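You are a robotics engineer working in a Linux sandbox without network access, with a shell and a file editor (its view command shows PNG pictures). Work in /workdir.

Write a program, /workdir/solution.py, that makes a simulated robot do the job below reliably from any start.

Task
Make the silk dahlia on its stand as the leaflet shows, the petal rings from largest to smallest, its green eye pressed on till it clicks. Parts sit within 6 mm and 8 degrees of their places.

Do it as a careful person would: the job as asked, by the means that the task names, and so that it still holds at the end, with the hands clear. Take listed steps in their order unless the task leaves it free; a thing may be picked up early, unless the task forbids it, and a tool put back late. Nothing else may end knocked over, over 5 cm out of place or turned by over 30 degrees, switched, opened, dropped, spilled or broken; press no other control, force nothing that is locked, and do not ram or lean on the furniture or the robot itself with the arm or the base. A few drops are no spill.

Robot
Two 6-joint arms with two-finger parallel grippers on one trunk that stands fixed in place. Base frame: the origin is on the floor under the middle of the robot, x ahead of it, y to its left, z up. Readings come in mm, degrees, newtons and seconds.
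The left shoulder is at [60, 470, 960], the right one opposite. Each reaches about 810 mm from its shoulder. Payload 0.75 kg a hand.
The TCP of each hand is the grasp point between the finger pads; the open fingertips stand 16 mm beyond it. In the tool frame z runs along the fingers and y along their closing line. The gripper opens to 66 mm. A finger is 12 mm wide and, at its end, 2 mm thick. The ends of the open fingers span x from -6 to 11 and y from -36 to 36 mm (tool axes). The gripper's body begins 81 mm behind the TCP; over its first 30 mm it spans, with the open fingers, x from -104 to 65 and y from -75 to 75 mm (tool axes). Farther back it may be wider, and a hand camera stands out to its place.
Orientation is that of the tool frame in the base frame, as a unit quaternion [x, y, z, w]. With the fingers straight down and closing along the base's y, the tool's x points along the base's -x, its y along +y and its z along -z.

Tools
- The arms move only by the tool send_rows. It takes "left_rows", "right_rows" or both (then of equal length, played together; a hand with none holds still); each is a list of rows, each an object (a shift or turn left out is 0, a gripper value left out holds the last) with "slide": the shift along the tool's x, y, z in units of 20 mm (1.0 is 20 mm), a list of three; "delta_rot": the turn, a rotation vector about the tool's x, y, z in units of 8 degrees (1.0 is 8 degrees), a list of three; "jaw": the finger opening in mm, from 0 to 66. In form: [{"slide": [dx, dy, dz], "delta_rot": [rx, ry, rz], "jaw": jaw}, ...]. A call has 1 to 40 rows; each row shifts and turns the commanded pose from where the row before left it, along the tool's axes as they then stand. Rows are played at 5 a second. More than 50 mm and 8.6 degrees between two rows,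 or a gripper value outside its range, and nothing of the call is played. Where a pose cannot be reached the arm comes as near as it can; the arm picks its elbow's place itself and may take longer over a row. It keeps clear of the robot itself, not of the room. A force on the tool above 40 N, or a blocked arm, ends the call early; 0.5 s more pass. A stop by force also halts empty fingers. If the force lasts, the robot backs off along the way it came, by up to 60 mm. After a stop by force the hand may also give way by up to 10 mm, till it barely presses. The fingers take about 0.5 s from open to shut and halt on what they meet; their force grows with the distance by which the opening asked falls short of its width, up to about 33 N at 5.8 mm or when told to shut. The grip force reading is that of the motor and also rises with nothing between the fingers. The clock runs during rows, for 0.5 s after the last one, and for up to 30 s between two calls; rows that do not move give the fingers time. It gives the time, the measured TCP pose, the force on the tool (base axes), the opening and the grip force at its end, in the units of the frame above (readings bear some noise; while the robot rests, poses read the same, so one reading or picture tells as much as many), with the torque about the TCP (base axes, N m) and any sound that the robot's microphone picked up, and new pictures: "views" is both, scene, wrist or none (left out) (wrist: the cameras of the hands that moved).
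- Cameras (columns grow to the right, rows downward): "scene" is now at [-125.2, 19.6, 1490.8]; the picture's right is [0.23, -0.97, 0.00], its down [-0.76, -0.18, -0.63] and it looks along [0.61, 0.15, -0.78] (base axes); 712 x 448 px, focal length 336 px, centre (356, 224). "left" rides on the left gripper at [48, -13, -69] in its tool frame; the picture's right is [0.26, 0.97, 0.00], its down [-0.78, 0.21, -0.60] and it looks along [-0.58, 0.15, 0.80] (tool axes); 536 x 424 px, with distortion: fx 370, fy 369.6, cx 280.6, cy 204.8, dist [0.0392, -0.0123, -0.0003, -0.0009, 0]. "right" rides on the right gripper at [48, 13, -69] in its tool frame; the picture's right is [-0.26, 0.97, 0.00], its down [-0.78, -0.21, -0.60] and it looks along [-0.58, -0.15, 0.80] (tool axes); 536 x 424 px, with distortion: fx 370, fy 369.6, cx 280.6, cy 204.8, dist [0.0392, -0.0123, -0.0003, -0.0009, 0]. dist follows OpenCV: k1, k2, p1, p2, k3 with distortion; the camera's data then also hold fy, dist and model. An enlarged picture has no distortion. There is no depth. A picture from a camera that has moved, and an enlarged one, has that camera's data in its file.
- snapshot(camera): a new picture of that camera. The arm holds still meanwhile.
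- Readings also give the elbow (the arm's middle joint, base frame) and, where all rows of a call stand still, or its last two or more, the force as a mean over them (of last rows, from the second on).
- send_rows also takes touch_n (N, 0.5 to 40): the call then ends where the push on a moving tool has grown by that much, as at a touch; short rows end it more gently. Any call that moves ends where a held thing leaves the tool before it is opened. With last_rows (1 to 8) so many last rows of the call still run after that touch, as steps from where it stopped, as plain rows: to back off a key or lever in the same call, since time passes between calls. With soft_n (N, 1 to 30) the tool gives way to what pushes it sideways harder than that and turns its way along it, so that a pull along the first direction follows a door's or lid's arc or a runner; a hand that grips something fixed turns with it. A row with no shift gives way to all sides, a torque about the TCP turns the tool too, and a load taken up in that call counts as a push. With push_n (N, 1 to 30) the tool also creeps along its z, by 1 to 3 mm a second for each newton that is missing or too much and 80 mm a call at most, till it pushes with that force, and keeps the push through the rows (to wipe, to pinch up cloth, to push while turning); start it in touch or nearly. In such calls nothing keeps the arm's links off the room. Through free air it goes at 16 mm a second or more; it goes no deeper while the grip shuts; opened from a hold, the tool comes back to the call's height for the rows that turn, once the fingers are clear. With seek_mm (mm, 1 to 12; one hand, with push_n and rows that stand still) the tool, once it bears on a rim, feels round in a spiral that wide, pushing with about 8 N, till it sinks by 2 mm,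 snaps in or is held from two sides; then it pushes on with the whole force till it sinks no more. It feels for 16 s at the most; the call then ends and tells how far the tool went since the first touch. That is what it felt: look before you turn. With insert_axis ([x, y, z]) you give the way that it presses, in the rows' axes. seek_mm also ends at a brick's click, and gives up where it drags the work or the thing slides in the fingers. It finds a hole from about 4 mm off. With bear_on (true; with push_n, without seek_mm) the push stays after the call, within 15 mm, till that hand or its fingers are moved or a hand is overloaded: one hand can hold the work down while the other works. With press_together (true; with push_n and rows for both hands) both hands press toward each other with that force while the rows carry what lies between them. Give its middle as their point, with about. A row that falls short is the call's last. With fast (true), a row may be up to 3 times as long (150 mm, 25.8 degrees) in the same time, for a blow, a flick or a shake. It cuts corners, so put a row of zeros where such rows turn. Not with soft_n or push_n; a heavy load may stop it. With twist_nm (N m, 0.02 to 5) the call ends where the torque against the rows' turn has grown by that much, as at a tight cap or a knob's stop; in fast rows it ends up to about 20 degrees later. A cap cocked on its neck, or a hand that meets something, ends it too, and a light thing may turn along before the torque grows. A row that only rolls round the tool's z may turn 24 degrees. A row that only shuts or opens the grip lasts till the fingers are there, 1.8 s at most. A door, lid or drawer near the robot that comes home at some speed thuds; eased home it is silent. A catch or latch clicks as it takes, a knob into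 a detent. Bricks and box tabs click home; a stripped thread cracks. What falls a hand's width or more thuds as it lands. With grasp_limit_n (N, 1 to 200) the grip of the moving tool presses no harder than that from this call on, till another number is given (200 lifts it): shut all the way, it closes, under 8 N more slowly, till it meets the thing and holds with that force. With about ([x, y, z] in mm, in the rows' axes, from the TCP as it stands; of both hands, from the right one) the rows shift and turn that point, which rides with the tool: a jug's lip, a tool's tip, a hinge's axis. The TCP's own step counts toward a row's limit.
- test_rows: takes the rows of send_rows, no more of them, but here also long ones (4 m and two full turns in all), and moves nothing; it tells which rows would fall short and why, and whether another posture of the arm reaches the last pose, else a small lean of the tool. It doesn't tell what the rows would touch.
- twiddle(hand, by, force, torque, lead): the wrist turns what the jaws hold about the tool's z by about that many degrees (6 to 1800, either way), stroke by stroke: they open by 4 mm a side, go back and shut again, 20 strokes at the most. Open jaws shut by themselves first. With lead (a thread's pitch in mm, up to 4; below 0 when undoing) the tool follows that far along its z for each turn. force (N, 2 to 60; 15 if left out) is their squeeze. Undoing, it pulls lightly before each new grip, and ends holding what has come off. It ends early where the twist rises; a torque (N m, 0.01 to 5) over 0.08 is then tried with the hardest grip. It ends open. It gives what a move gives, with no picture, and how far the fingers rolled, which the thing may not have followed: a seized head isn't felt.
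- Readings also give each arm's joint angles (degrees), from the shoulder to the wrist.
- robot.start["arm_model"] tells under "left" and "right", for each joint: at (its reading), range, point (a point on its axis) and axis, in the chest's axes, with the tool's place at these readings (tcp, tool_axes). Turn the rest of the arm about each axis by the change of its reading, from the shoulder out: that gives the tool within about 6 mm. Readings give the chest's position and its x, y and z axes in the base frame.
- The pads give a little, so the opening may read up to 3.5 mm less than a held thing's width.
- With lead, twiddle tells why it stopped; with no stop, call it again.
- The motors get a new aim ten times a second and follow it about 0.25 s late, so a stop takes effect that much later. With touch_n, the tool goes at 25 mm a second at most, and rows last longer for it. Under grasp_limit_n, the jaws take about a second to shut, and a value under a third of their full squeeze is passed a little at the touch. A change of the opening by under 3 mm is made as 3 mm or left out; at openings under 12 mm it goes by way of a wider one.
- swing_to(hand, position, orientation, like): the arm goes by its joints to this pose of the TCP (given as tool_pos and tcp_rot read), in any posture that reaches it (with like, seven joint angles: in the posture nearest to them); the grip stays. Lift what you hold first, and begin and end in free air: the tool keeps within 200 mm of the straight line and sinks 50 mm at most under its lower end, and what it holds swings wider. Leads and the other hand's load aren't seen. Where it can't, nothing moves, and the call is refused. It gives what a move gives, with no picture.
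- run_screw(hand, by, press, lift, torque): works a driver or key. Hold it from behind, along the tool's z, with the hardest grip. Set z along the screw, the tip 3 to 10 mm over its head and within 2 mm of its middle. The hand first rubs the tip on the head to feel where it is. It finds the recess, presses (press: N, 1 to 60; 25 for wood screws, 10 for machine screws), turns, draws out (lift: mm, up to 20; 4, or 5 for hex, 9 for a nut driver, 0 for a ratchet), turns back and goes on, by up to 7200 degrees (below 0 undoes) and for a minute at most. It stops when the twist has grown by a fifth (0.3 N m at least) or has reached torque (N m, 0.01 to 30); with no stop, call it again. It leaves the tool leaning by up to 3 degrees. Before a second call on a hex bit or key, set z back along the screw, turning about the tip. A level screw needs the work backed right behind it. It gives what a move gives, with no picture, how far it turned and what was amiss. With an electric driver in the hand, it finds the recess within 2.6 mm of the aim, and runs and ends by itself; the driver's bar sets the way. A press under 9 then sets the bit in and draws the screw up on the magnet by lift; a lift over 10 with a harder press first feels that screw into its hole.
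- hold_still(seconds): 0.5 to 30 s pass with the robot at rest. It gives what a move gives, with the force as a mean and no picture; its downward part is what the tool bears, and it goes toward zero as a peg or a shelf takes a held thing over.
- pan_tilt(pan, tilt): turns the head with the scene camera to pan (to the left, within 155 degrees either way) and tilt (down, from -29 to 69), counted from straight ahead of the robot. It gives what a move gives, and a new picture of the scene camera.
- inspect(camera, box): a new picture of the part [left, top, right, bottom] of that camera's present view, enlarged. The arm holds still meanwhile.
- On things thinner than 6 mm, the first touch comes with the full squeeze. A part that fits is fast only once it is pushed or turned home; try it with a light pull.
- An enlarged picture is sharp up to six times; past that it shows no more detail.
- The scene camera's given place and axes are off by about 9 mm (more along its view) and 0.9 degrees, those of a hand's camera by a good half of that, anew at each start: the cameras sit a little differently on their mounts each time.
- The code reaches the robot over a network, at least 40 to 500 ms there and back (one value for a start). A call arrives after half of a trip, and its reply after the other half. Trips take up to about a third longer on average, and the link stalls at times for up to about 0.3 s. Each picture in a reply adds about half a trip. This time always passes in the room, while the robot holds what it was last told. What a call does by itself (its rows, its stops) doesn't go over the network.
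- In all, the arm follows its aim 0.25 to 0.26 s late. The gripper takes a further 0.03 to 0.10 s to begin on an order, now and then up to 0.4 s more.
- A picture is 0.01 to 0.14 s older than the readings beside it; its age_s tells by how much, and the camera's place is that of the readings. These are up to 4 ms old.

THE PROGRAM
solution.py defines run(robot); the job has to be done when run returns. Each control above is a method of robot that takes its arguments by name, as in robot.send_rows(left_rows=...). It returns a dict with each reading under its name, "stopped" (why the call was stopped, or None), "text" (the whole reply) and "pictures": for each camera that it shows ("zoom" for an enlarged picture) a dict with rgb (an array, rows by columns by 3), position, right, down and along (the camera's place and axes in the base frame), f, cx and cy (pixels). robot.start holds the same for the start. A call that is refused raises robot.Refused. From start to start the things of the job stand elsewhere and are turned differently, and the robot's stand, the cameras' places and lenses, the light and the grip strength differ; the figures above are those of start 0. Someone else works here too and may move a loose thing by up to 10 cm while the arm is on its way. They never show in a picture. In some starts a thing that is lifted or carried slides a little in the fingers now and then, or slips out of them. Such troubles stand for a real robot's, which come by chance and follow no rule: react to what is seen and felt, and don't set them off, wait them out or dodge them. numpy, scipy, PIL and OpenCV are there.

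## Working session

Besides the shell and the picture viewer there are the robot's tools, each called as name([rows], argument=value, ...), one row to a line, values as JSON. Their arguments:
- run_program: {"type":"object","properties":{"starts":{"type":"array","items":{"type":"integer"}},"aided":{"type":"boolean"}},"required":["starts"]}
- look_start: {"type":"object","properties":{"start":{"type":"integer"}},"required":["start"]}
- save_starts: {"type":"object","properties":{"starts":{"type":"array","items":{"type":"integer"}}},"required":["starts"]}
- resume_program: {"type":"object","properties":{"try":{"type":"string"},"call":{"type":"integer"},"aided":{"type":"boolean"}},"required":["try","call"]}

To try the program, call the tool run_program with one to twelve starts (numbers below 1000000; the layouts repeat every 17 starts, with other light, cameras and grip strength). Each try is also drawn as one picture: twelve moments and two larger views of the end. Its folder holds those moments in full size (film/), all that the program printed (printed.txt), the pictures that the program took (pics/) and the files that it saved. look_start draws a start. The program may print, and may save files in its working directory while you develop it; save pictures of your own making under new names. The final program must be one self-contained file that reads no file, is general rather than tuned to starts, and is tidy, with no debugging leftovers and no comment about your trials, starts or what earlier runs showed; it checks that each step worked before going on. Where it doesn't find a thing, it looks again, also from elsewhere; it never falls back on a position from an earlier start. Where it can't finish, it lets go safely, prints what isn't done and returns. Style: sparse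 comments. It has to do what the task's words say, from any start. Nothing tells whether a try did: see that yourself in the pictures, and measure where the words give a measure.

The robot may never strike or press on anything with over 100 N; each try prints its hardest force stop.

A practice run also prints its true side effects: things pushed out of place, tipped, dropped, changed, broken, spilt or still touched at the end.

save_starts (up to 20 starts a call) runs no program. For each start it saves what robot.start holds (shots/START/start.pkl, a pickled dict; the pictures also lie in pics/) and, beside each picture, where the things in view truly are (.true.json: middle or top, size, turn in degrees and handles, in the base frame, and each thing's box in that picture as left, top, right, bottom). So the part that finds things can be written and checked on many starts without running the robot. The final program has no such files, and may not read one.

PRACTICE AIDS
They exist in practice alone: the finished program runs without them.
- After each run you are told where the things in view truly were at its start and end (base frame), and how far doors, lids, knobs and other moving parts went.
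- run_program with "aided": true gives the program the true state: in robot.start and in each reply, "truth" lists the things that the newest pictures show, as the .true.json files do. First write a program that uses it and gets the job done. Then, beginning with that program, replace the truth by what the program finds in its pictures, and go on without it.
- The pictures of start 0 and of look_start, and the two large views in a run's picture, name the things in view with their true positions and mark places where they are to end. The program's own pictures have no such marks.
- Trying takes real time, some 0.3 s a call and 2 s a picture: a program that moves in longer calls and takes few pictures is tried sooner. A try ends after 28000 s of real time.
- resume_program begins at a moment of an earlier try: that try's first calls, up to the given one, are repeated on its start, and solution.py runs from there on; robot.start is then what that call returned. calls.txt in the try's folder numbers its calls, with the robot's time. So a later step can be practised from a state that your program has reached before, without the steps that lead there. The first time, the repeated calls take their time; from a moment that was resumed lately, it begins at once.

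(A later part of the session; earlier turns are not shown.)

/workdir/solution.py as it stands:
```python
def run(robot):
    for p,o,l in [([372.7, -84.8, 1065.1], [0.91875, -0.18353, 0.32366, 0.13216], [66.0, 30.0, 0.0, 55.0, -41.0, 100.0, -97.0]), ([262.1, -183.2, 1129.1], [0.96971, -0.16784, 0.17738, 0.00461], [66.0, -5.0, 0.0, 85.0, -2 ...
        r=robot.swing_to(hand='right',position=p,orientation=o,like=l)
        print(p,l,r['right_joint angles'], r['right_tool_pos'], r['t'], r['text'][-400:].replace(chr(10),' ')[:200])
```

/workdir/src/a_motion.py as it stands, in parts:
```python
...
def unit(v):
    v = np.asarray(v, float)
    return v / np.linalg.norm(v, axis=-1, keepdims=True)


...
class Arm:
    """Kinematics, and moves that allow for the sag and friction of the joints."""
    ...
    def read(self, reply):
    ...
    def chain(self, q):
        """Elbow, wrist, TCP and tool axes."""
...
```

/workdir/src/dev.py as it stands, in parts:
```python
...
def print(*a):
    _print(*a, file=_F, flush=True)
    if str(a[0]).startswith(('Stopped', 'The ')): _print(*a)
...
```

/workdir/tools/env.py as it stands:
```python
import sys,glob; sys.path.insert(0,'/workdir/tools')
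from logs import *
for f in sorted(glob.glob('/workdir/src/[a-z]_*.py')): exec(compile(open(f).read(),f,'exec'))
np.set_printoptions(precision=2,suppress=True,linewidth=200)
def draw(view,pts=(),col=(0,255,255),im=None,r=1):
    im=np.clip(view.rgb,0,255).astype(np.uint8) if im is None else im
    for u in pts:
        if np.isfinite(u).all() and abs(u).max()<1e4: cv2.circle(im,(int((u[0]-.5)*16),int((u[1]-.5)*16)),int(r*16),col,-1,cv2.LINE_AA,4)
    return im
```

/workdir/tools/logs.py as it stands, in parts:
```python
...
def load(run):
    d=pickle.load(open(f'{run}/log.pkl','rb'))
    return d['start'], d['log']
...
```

resume_program(try="051_start120", call=236)

```text
start 120: the program ran to its end; ended at 417 s after 2 calls; force stops 0; side effects: none; picture: runs/055_start120/film.png
truly, at the start (base frame, mm): flower stand middle [397.0, -22.0, 760.0], turned 150.0 degrees; dahlia stem middle [570.0, -413.0, 837.0], turned -90.0 degrees; dahlia leaf collar middle [532.0, -295.0, 757.0], turned -90.0 degrees; dahlia leaf collar middle [599.0, -295.0, 757.0], turned -90.0 degrees; dahlia calyx middle [464.0, -254.0, 754.0], turned -90.0 degrees; petal ring middle [564.0, 324.0, 754.0], turned -108.0 degrees; petal ring middle [366.0, 146.0, 758.0], turned -164.0 degrees; petal ring middle [299.0, 351.0, 757.0], turned -160.0 degrees; petal ring middle [561.0, 175.0, 761.0], turned -135.0 degrees; petal ring middle [349.0, -265.0, 762.0], turned 27.0 degrees; petal ring middle [418.0, -447.0, 760.0], turned 105.0 degrees; stamen crown middle [523.0, -434.0, 755.0], turned 156.0 degrees; flower eye middle [593.0, -478.0, 747.0], turned -56.0 degrees; dahlia parts board middle [452.0, 232.0, 747.0], turned -93.0 degrees; dahlia trimmings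 board middle [483.0, -334.0, 757.0], turned -90.0 degrees; dahlia leaflet middle [753.0, -85.0, 873.0], turned -89.0 degrees
truly, at the end (base frame, mm): flower stand middle [397.0, -22.0, 760.0], turned 150.0 degrees; dahlia stem middle [398.0, -22.0, 835.0], turned -60.0 degrees; dahlia leaf collar middle [398.0, -22.0, 811.0], turned 45.0 degrees; dahlia leaf collar middle [599.0, -295.0, 757.0], turned -90.0 degrees; dahlia calyx middle [464.0, -254.0, 754.0], turned -90.0 degrees; petal ring middle [564.0, 324.0, 754.0], turned -108.0 degrees; petal ring middle [366.0, 146.0, 758.0], turned -164.0 degrees; petal ring middle [299.0, 351.0, 757.0], turned -160.0 degrees; petal ring middle [561.0, 175.0, 761.0], turned -135.0 degrees; petal ring middle [349.0, -265.0, 762.0], turned 27.0 degrees
[372.7, -84.8, 1065.1] [66.0, 30.0, 0.0, 55.0, -41.0, 100.0, -97.0] [65.3, 61.2, 0.0, 1.5, -46.2, 123.2, -112.5] [384.3, -53.6, 1036.8] 415.0 ht_tcp_rot: [0.914, -0.216, 0.291, 0.179] right_contact_force: [-0.3, -2.4, -4.0] right_wrist_torque: [0.08, -0.03, 0.11] right_gripper_width: 60.2 right_grasp_force: 0.0 right_joint angles: [65.3, 61
[262.1, -183.2, 1129.1] [66.0, -5.0, 0.0, 85.0, -20.0, 95.0, -97.0] [64.6, 44.0, 0.0, 1.9, -31.4, 126.8, -116.9] [339.1, -75.9, 1161.8] 416.5 ight_tcp_rot: [0.963, -0.163, 0.211, 0.036] right_contact_force: [1.0, 1.6, -1.6] right_wrist_torque: [0.0, -0.07, -0.03] right_gripper_width: 60.2 right_grasp_force: 0.0 right_joint angles: [64.6, 44
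```

```bash
cd /workdir; python3 - <<'EOF'
exec(open('/workdir/tools/env.py').read())
s,L=load('runs/051_start120')
open('solution.py','w').write(open('src/a_motion.py').read()+f'''
def run(robot):
    class R:
        start={{**robot.start,'arm_model':{s['arm_model']!r}}}
    a=Arm(R,'right')
    def go(d,n):
        w=unit(a.chain(a.q)[1]-a.shoulder)
        r=robot.send_rows(right_rows=[dict(slide=(a.R.T@w*d/n/20).tolist())]*n+[{{}}]); a.read(r)
        print(d,n,r['right_joint angles'],r['right_tool_pos'],'reach' in r['text'],r['stopped'])
        return r['right_joint angles'][3]
    for d,n in ((4,4),(10,3),(20,2),(40,1)):
        go(d,n)
        if go(-d,4)>13: break
    go(-15,3)
''')
EOF
```

```text
(no output)
```

resume_program(try="051_start120", call=236)

```text
start 120: the program ran to its end; ended at 427 s after 9 calls; force stops 0; side effects: none; picture: runs/056_start120/film.png
truly, at the start (base frame, mm): flower stand middle [397.0, -22.0, 760.0], turned 150.0 degrees; dahlia stem middle [570.0, -413.0, 837.0], turned -90.0 degrees; dahlia leaf collar middle [532.0, -295.0, 757.0], turned -90.0 degrees; dahlia leaf collar middle [599.0, -295.0, 757.0], turned -90.0 degrees; dahlia calyx middle [464.0, -254.0, 754.0], turned -90.0 degrees; petal ring middle [564.0, 324.0, 754.0], turned -108.0 degrees; petal ring middle [366.0, 146.0, 758.0], turned -164.0 degrees; petal ring middle [299.0, 351.0, 757.0], turned -160.0 degrees; petal ring middle [561.0, 175.0, 761.0], turned -135.0 degrees; petal ring middle [349.0, -265.0, 762.0], turned 27.0 degrees; petal ring middle [418.0, -447.0, 760.0], turned 105.0 degrees; stamen crown middle [523.0, -434.0, 755.0], turned 156.0 degrees; flower eye middle [593.0, -478.0, 747.0], turned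 -56.0 degrees; dahlia parts board middle [452.0, 232.0, 747.0], turned -93.0 degrees; dahlia trimmings board middle [483.0, -334.0, 757.0], turned -90.0 degrees; dahlia leaflet middle [753.0, -85.0, 873.0], turned -89.0 degrees
truly, at the end (base frame, mm): flower stand middle [397.0, -22.0, 760.0], turned 150.0 degrees; dahlia stem middle [398.0, -22.0, 835.0], turned -60.0 degrees; dahlia leaf collar middle [398.0, -22.0, 811.0], turned 45.0 degrees; dahlia leaf collar middle [599.0, -295.0, 757.0], turned -90.0 degrees; dahlia calyx middle [464.0, -254.0, 754.0], turned -90.0 degrees; petal ring middle [564.0, 324.0, 754.0], turned -108.0 degrees; petal ring middle [366.0, 146.0, 758.0], turned -164.0 degrees; petal ring middle [299.0, 351.0, 757.0], turned -160.0 degrees; petal ring middle [561.0, 175.0, 761.0], turned -135.0 degrees; petal ring middle [349.0, -265.0, 762.0], turned 27.0 degrees; stamen crown middle [523.0, -434.0, 755.0], turned 156.0 degrees; dahlia parts board middle [452.0, 232.0, 747.0], turned -93.0 degrees; dahlia leaflet middle [753.0, -85.0, 873.0], turned -89.0 degrees; dahlia trimmings board middle [483.0, -334.0, 757.0], turned -90.0 degrees
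4 4 [66.2, 64.3, 0.0, 1.3, -41.1, 114.9, -97.0] [390.3, -15.3, 1000.4] False None
-4 4 [66.2, 64.4, 0.0, 1.4, -41.0, 114.9, -97.0] [390.2, -15.2, 1000.2] False None
10 3 [66.2, 64.5, 0.0, 1.4, -41.0, 114.2, -96.4] [391.8, -13.3, 998.8] False None
-10 4 [66.2, 64.6, 0.0, 1.4, -41.0, 114.2, -96.4] [391.8, -13.2, 998.5] False None
20 2 [66.2, 61.6, 0.0, 10.3, -39.9, 108.9, -93.2] [396.9, -5.6, 984.9] False None
-20 4 [66.2, 64.5, 0.0, 2.0, -40.7, 114.4, -96.2] [390.6, -13.8, 995.8] False None
40 1 [66.2, 62.0, 0.0, 9.5, -40.0, 109.3, -93.4] [396.7, -5.5, 985.9] True None
-40 4 [66.2, 64.4, 0.0, 2.0, -40.8, 114.8, -96.3] [389.5, -14.9, 996.5] False None
-15 3 [66.2, 64.4, 0.0, 2.0, -40.8, 114.8, -96.3] [389.6, -14.9, 996.6] False None
```

```bash
cd /workdir && cat build.sh && wc -l src/*.py && cat src/a_motion.py
```

```text
#!/bin/bash
# dev build: build.sh [run part]
cd /workdir; cat src/[a-y]_*.py "$@" src/dev.py > solution.py; python3 -m py_compile solution.py
   312 src/a_motion.py
    90 src/b_plan.py
   130 src/c_view.py
   267 src/d_find.py
    55 src/dev.py
   155 src/e_hand.py
   203 src/f_table.py
   829 src/g_job.py
  2041 total
import contextlib
import copy
import itertools

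import cv2
import numpy as np
from scipy import ndimage
from scipy.optimize import least_squares, linear_sum_assignment
from scipy.spatial.transform import Rotation

UP = np.array([0.0, 0.0, 1.0])
HANDS = ("left", "right")


class Trouble(Exception):
    """A step did not work."""


def unit(v):
    v = np.asarray(v, float)
    return v / np.linalg.norm(v, axis=-1, keepdims=True)


def norm(v):
    return np.linalg.norm(v, axis=-1)


def turn(vector):
    return Rotation.from_rotvec(vector, degrees=True).as_matrix()


def turn_of(matrix):
    return Rotation.from_matrix(matrix).as_rotvec(degrees=True)


def angle(a, b):
    return np.degrees(np.arccos(np.clip(np.sum(unit(a) * unit(b), -1), -1, 1)))


def turn_onto(a, b):
    axis = np.cross(a, b)
    return turn(unit(axis) * angle(a, b)) if norm(axis) > 1e-9 else np.eye(3)


def heading(degrees):
    a = np.radians(degrees)
    return np.stack([np.cos(a), np.sin(a), np.zeros_like(a)], -1)


def across(v, axis):
    return v - np.sum(v * axis, -1, keepdims=True) * axis


def cross_axes(axis):
    u = unit(np.cross(axis, [0, 1, 0] if abs(axis[1]) < 0.9 else [1, 0, 0]))
    return u, np.cross(axis, u)


def leaning(axis, toward, lean):
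    """Tool axes with the fingers leaning off -axis and the hand camera on top."""
    toward = unit(across(toward, axis))
    c, s = np.cos(np.radians(lean)), np.sin(np.radians(lean))
    x, z = toward * c + axis * s, toward * s - axis * c
    return np.stack([x, np.cross(z, x), z], -1)


def leanings(axis, leans):
    """Tool axes for these leans toward all sides, and the lean of each."""
    return np.array([leaning(axis, toward, lean) for lean in leans for toward in circle(0, axis, 1, 72)]), np.repeat(leans, 72)


def lean_of(axis):
    """The lean of the fingers against an axis that is given in the tool's frame."""
    return np.degrees(np.arctan2(axis[0], -axis[2]))


class Arm:
    """Kinematics, and moves that allow for the sag and friction of the joints."""

    LOW = np.array([-170, -100, 16, -168, -100, -170.0])
    HIGH = np.array([170, 67, 170, 168, 120, 170.0])

    def __init__(self, robot, hand):
        self.robot, self.hand = robot, hand
        model = robot.start["arm_model"][hand]
        points = np.array(model["point"]) + robot.start["chest position"]
        tcp = np.array(model["tcp"]) + robot.start["chest position"]
        self.shoulder = points[1]
        self.links = norm(np.diff([points[1], points[3], points[5], tcp], axis=0))
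        self.crook = np.degrees(np.arctan2(60, 300))
        self.signs = np.array([-1, 1, 1, -1, 1, -1] if hand == "left" else [1] * 6)
        self.side = 1 if hand == "left" else -1
        self.zero, self.aim, self.bias, self.offset = np.zeros(6), np.zeros(6), np.zeros(3), np.zeros(3)
        self.read(robot.start)
        self.fix, self.way, self.heard_click = np.zeros((6, 2)), np.zeros(6), False
        self.aim = self.q + self.slack(self.q)[0]
        self.doubt = np.tile(np.diag([0.3, 0.15]) ** 2, (6, 1, 1))

    def read(self, reply):
        name = self.hand + "_"
        self.reply = reply
        self.width = reply[name + "gripper_width"]
        self.force = np.array(reply[name + "contact_force"], float)
        self.motors = np.array(reply[name + "joint angles"])[[0, 1, 3, 4, 5, 6]] * self.signs
        self.overstretched = self.motors[2] < self.crook - 2
        self.told = np.array(reply[name + "tool_pos"], float), Rotation.from_quat(reply[name + "tcp_rot"]).as_matrix()
        self.locate(self.told[0] + self.bias, self.told[1])

    def locate(self, p, R):
        """The true pose from one that the motors give."""
        self.motors = self.ik(p + self.offset, R, self.motors)
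        self.correct(self.zero)

    def correct(self, zero, shift=0.0):
        """Set the joints' offsets, and shift the whole arm."""
        self.aim, self.zero = self.aim + zero - self.zero, zero
        self.shoulder, self.offset = self.shoulder + shift, self.offset + shift
        self.q = self.motors + self.zero
        self.p, self.R = self.fk(self.q)

    def chain(self, q):
        """Elbow, wrist, TCP and tool axes."""
        q = np.asarray(q, float)
        out = heading(q[..., 0])
        upper, fore = np.radians(q[..., 1:2] + self.crook), np.radians(q[..., 1:2] + q[..., 2:3])
        elbow = self.shoulder + self.links[0] * (out * np.sin(upper) + UP * np.cos(upper))
        wrist = elbow + self.links[1] * (out * np.sin(fore) + UP * np.cos(fore))
        R = self.forearm(q[..., 0], q[..., 1] + q[..., 2])
        R = R @ Rotation.from_euler("ZYZ", q[..., 3:], degrees=True).as_matrix()
        return elbow, wrist, wrist + self.links[2] * R[..., 2], R

    @staticmethod
    def forearm(waist, slope):
        return Rotation.from_euler("ZY", np.stack([waist, slope], -1), degrees=True).as_matrix()

    def fk(self, q):
        return self.chain(q)[2:]

    def ik(self, p, R, near=None):
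        """Joint angles, elbow up; out of reach the elbow comes out straight."""
        a, b, c = self.links
        w = p - c * R[..., 2] - self.shoulder
        far = np.minimum(norm(w), a + b - 1e-6)
        waist = np.degrees(np.arctan2(w[..., 1], w[..., 0]))
        slope = np.degrees(np.arctan2(norm(w[..., :2]), w[..., 2]))
        upper = slope - np.degrees(np.arccos(np.clip((a * a + far * far - b * b) / (2 * a * far), -1, 1)))
        fore = slope + np.degrees(np.arccos(np.clip((b * b + far * far - a * a) / (2 * b * far), -1, 1)))
        M = np.swapaxes(self.forearm(waist, fore), -1, -2) @ R
        wrist = np.degrees([np.arctan2(M[..., 1, 2], M[..., 0, 2]), np.arccos(np.clip(M[..., 2, 2], -1, 1)),
                            np.arctan2(M[..., 2, 1], -M[..., 2, 0])])
        q = np.stack([waist, upper - self.crook, fore - upper + self.crook, *wrist], -1)
        if near is None:
            return q
        both = np.array([q, q * [1, 1, 1, 1, -1, 1] + [0, 0, 0, 180, 0, 180]])
        both = near + (both - near + 180) % 360 - 180
        return both[np.argmin(norm(both - near))]

    def margin(self, q):
        return np.minimum(q - self.zero - self.LOW, self.HIGH - q + self.zero).min(-1)

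    def slack(self, q):
        """Sag and half the friction band of each joint, in degrees of command."""
        load = norm((self.chain(q)[1] - self.shoulder)[:2]) / 420
        sag = np.array([0, -load, -0.5 * np.sin(np.radians(q[1] + q[2])), 0, -0.05, 0])
        band = np.array([0.12, 0.35 + 0.38 * load, 0.43, 0.2, 0.2, 0.22])
        return sag + self.fix[:, 0], np.maximum(band + self.fix[:, 1], 0.03)

    def rows(self, start, goal):
        """The fewest rows from one aim to another, and the aim after each."""
        count = int(np.abs(goal - start).max() / 12)
        while True:
            count += 1
            aims = np.linspace(start, goal, count + 1)
            p, R = self.fk(aims - self.zero)
            slides = np.einsum("nji,nj->ni", R[:-1], np.diff(p, axis=0))
            turns = turn_of(np.swapaxes(R[:-1], 1, 2) @ R[1:])
            if norm(slides).max() < 46 and norm(turns).max() < 8.3:
                return [({"slide": (slide / 20).tolist(), "delta_rot": (spin / 8).tolist()}, aim)
                        for slide, spin, aim in zip(slides, turns, aims[1:])]

    def send(self, aims, jaw=None, rest=1, **options):
        aims = [self.aim, *aims]
        steps = [step for pair in zip(aims, aims[1:]) for step in self.rows(*pair)] + [({}, aims[-1]) for _ in range(rest)]
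        if jaw is not None:
            steps[0][0]["jaw"] = float(np.clip(jaw, 0, 66))
        for first in range(0, len(steps), 40):
            rows, aims = zip(*steps[first:first + 40])
            self.read(self.robot.send_rows(**{self.hand + "_rows": list(rows)}, **options))
            self.aim = aims[-1]
            self.heard_click |= any(word in str(self.reply.get("heard")) for word in ("snap", "click"))
            if self.reply["stopped"] or "out of reach" in self.reply["text"]:
                self.aim, self.way = self.q, np.zeros(6)
                self.doubt[:, 0, 0] += 1
                raise Trouble(self.reply["stopped"] or "the arm fell short of a pose")
        if self.overstretched:
            self.swing(self.aim)

    def follow(self, path, jaw=None, **options):
        """Go through joint angles; each joint's command leads by its friction."""
        start, path = self.q, np.array(path)
        ways = np.diff(np.vstack([start, path]), axis=0)
        ways = np.clip(ways * len(path) / [0.03, 0.03, 0.04, 0.1, 0.1, 0.1], -1, 1)
        aims = []
        for q, way in zip([start, *path], [ways[0], *ways]):
            sag, band = self.slack(q)
            aims.append(q + sag + band * way)
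        self.way = ways[-1]
        self.send(aims, jaw, **options)
        self.learn(path[-1] - self.q, ways[-1], norm(path[-1] - start))

    def learn(self, short, way, travel):
        """Update each joint's sag and friction; a stretched arm tells little about them."""
        bend = np.sin(np.radians(np.clip(1.5 * (self.q[2] - self.crook), 3, 90)))
        noise = np.array([0.1, 0.1 / bend, 0.18 / bend, 0.4, 0.3 / bend, 0.4]) ** 2
        for j in range(6):
            self.doubt[j] += np.diag([0.03 ** 2 + min(0.008 * travel, 0.3) ** 2, 0.01 ** 2])
            if abs(way[j]) == 1:
                h = np.array([1, way[j]])
                gain = self.doubt[j] @ h / (h @ self.doubt[j] @ h + noise[j])
                self.fix[j] += gain * np.clip(short[j], -2, 2)
                self.doubt[j] -= np.outer(gain, h @ self.doubt[j])

    def line(self, p, R, step):
        spin = turn_of(R @ self.R.T)
        count = int(max(norm(p - self.p) / step, norm(spin) / 6)) + 1
        path = [self.q]
        for s in np.arange(1, count + 1) / count:
            path.append(self.ik(self.p + (p - self.p) * s, turn(spin * s) @ self.R, path[-1]))
        return np.array(path[1:])

    def move(self, p, R=None, step=20, **options):
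        path = self.line(np.asarray(p, float), self.R if R is None else R, step)
        if self.margin(path).min() < min(self.margin(self.q), 0) - 3.5:
            raise Trouble("a pose is out of reach")
        self.follow(path, **options)

    def rise(self, height):
        """Go straight up, and inward as far as the arm's length calls for."""
        goals = self.p + UP * height - heading(self.q[0]) * np.linspace(0, 2 * height, 15)[:, None]
        self.move(goals[np.argmax(np.minimum(self.ik(goals, self.R)[:, 2], 21))], step=10)

    def creep(self, goal, point, way=-UP, within=0.4):
        """A short step of a point of the tool: onward with the arm, sideways with the wrist, whose friction is least."""
        miss = goal - self.at(point)
        p, R = self.fk(self.q + 0.01 * np.eye(6)[3:5])
        step = np.linalg.solve(np.vstack([(p + R @ point - self.at(point)) / 0.01, way]).T, miss)
        if norm(across(miss, way)) < within:
            step = np.array([0, 0, miss @ way])
        p, R = self.fk(self.aim)
        aim = self.ik(p + way * max(step[2], 0), R, self.aim)
        aim[3:5] += 0.8 * step[:2]
        turning = np.where(np.abs(aim - self.aim) > 0.06, np.sign(aim - self.aim), self.way)
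        aim[3:5] += 0.125 * (turning - self.way)[3:5] * step[:2].any()
        self.way = turning
        self.send(np.linspace(self.aim, aim, int(norm(miss) / 4) + 2)[1:])

    def lower(self, goal, point, heights, way=-UP, within=0.4):
        """Creep through these heights over the goal; False if something blocks the way."""
        for height in heights:
            self.creep(goal - way * height, point, way, within)
            if self.force[2] > 6.5:
                return False
        return True

    def hover(self, goal, point, height, within, way=-UP):
        for _ in range(8):
            if self.aside(goal, point, way) > within:
                self.creep(goal - way * height, point, way)

    def reach_for(self, goal, point, clear, way):
        """Line up at a clear height and creep to the goal; gives by how much the point stays short."""
        self.lower(goal, point, [clear + 4, clear + 1], way)
        self.hover(goal, point, clear, 0.9, way)
        free = self.lower(goal, point, np.linspace(clear, 0, int(clear / 3.5) + 2)[1:], way, 0.7)
        for _ in range(4):
            if free and ((goal - self.at(point)) @ way > 0.7 or self.aside(goal, point, way) > 1.2):
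                free = self.lower(goal, point, [0], way, 0.7)
        return (goal - self.at(point)) @ way

    def sink(self, goal, point, depth):
        """Go down past the goal in small steps; False if the load lands there."""
        for _ in range(9):
            height = (self.at(point) - goal)[2]
            if height < -depth or not self.lower(goal, point, [height - 2.5], within=0.9 if height > 1 else 5):
                break
        return (self.at(point) - goal)[2] < -depth

    def unload(self):
        """Take the push off the tool, so that it doesn't jump when it comes free."""
        if self.force[2] > 4:
            self.follow([self.q])

    def aside(self, goal, point, way=-UP):
        return norm(across(goal - self.at(point), way))

    def at(self, point):
        return self.p + self.R @ point

    def arc(self, start, goal):
        (p0, R0), (p1, R1) = self.fk(start), self.fk(goal)
        count = int(max(norm(p1 - p0) / 35, np.abs(goal - start).max() / 7)) + 1
        return np.linspace(start, goal, count + 1)[1:]

    def swing(self, q):
        p, R = self.fk(q - self.zero)
        self.read(self.robot.swing_to(hand=self.hand, position=p.tolist(),
                                      orientation=Rotation.from_matrix(R).as_quat().tolist(),
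                                      like=np.insert(q * self.signs, 2, 0).tolist()))
        self.aim, self.way = np.array(q, float), np.zeros(6)

    def grip(self, jaw, **options):
        self.send([], jaw, rest=2, **options)
```

```bash
cd /workdir && cat src/b_plan.py
```

```text
TABLE = 740.0
BOARD, STAND_TOP = TABLE + 8, TABLE + 40
AREA = (200, 1000), (-650, 660)
PARK = np.array([0, -35, 115, 0, 90, 0.0])
# The hand as balls in tool axes: x, y, z, radius.
HAND_BALLS = np.array(
    [(0, s * y, z, r) for s in (-1, 1) for y, z, r in ((20, -25, 19), (24, -52, 28), (28, -90, 28), (58, -90, 26))]
    + [(52, 0, -76, 27), (-84, 12, -112, 26), (-84, -12, -112, 26), (-50, 0, -115, 24), (0, 0, -92, 30),
       (0, 0, -130, 38), (0, 0, -165, 38), (0, 0, -200, 42)], float)
OPEN_FINGERS = np.array([(0, 0, 8, 8), *((0, s * y, z, r) for s in (-1, 1) for y, z, r in ((32, 8, 9), (38, -15, 14)))], float)
NOTHING = np.zeros((0, 4))


def gap_to(points, posts):
    """Distance from points to upright posts (x, y, radius, top); below zero inside."""
    gap = np.full(points.shape[:-1], np.inf)
    for x, y, radius, top in posts:
        aside, above = norm(points[..., :2] - [x, y]) - radius, points[..., 2] - top
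        gap = np.minimum(gap, np.hypot(np.maximum(aside, 0), np.maximum(above, 0)) + np.minimum(np.maximum(aside, above), 0))
    return gap


def body(arm, q, load):
    """Centres and radii of the balls that make up the forearm, the hand and its load."""
    elbow, wrist, tcp, R = arm.chain(np.atleast_2d(q))
    balls = np.vstack([HAND_BALLS, load])
    hand = tcp[:, None] + np.einsum("nij,kj->nki", R, balls[:, :3])
    links = wrist[:, None] + (elbow - wrist)[:, None] * np.linspace(0.15, 1, 6)[:, None]
    return np.concatenate([hand, links], 1), np.r_[balls[:, 3], [38] * 6]


def shadow(hand):
    """An arm as posts for the other one to keep off."""
    points, radii = body(hand, hand.q, hand.load_balls())
    return [(x, y, radius + 10, z + radius + 10) for (x, y, z), radius in zip(points[0], radii)]


def clearance(arm, q, posts, load):
    """Least gap between the arm with its load and the table, the wall, the robot's platform or the posts."""
    points, radii = body(arm, q, load)
    x, y, z = np.moveaxis(points, -1, 0)
    platform = np.hypot(np.maximum(x - 180, 0), np.maximum(z - 836, 0))
    gap = np.min([z - BOARD, y - AREA[1][0], platform, gap_to(points, [*posts, (*arm.shoulder[:2], 75, 1000)])], 0)
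    return (gap - radii).min(1)


def rate_poses(arm, p, R, posts, load):
    """Joint angles and a cost for each pose; the cost is infinite where it can't be used."""
    q = arm.ik(p, R)
    gap, margin = clearance(arm, q, posts, load), arm.margin(q)
    cost = (np.maximum(25 - gap, 0) / 8) ** 2 + (np.maximum(14 - margin, 0) / 5) ** 2
    cost += (np.maximum(32 - q[:, 4], 0) / 7) ** 2 + (q[:, 3] / 70) ** 2
    return q, np.where((gap > 3) & (margin > 0) & (q[:, 4] > 12), cost, np.inf)


def route(arm, goal, posts, load):
    """A path of joint angles to the goal that keeps off the posts, by lifting the hand or else by tucking the arm in."""
    def lifted(q, height):
        p, R = arm.fk(q)
        path = [q]
        for z in np.arange(p[2] + 30, height + 30, 30):
            for pull in (0, 15, 30, 60):
                spot = np.r_[p[:2], min(z, height)] - heading(q[0]) * pull
                step = arm.ik(spot, R, path[-1])
                if arm.margin(step) > 0 and step[2] > min(q[2], 22):
                    p = spot
                    path.append(step)
                    break
        return path

    ends = arm.fk(np.array([arm.q, goal]))[0]
    tight = clearance(arm, [arm.q, goal], posts, load)
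    best = None
    for tuck, height in itertools.product((0, 0.3, 0.7), (0, 830, 880, 930, 970, 1000, 1030, 1060, 1100, 1150)):
        rise, fall = lifted(arm.q, height), lifted(goal, height)[::-1]
        turns = [q + tuck * (PARK - q) * [0, 1, 1, 0, 0, 0] for q in (rise[-1], fall[0]) if tuck]
        corners = [rise[-1], *turns, fall[0]]
        path = np.array([*rise[1:], *(q for pair in zip(corners, corners[1:]) for q in arm.arc(*pair)), *fall[1:]])
        dense = np.linspace(np.vstack([arm.q, path[:-1]]), path, 4)[1:].reshape(-1, 6)
        tcp = arm.fk(dense)[0]
        away = norm(tcp[:, None, :2] - ends[:, :2])
        spare = clearance(arm, dense, posts, load) - np.minimum((tight + 0.5 * away).min(1) - 4, 25)
        spare = min(spare.min(), (tcp[:, 2] - np.minimum((ends[:, 2] + away).min(1) - 5, 825)).min())
        if best is None or spare > best[0] + 1:
            best = spare, path
        if spare >= 0:
            break
    return best[1]
```

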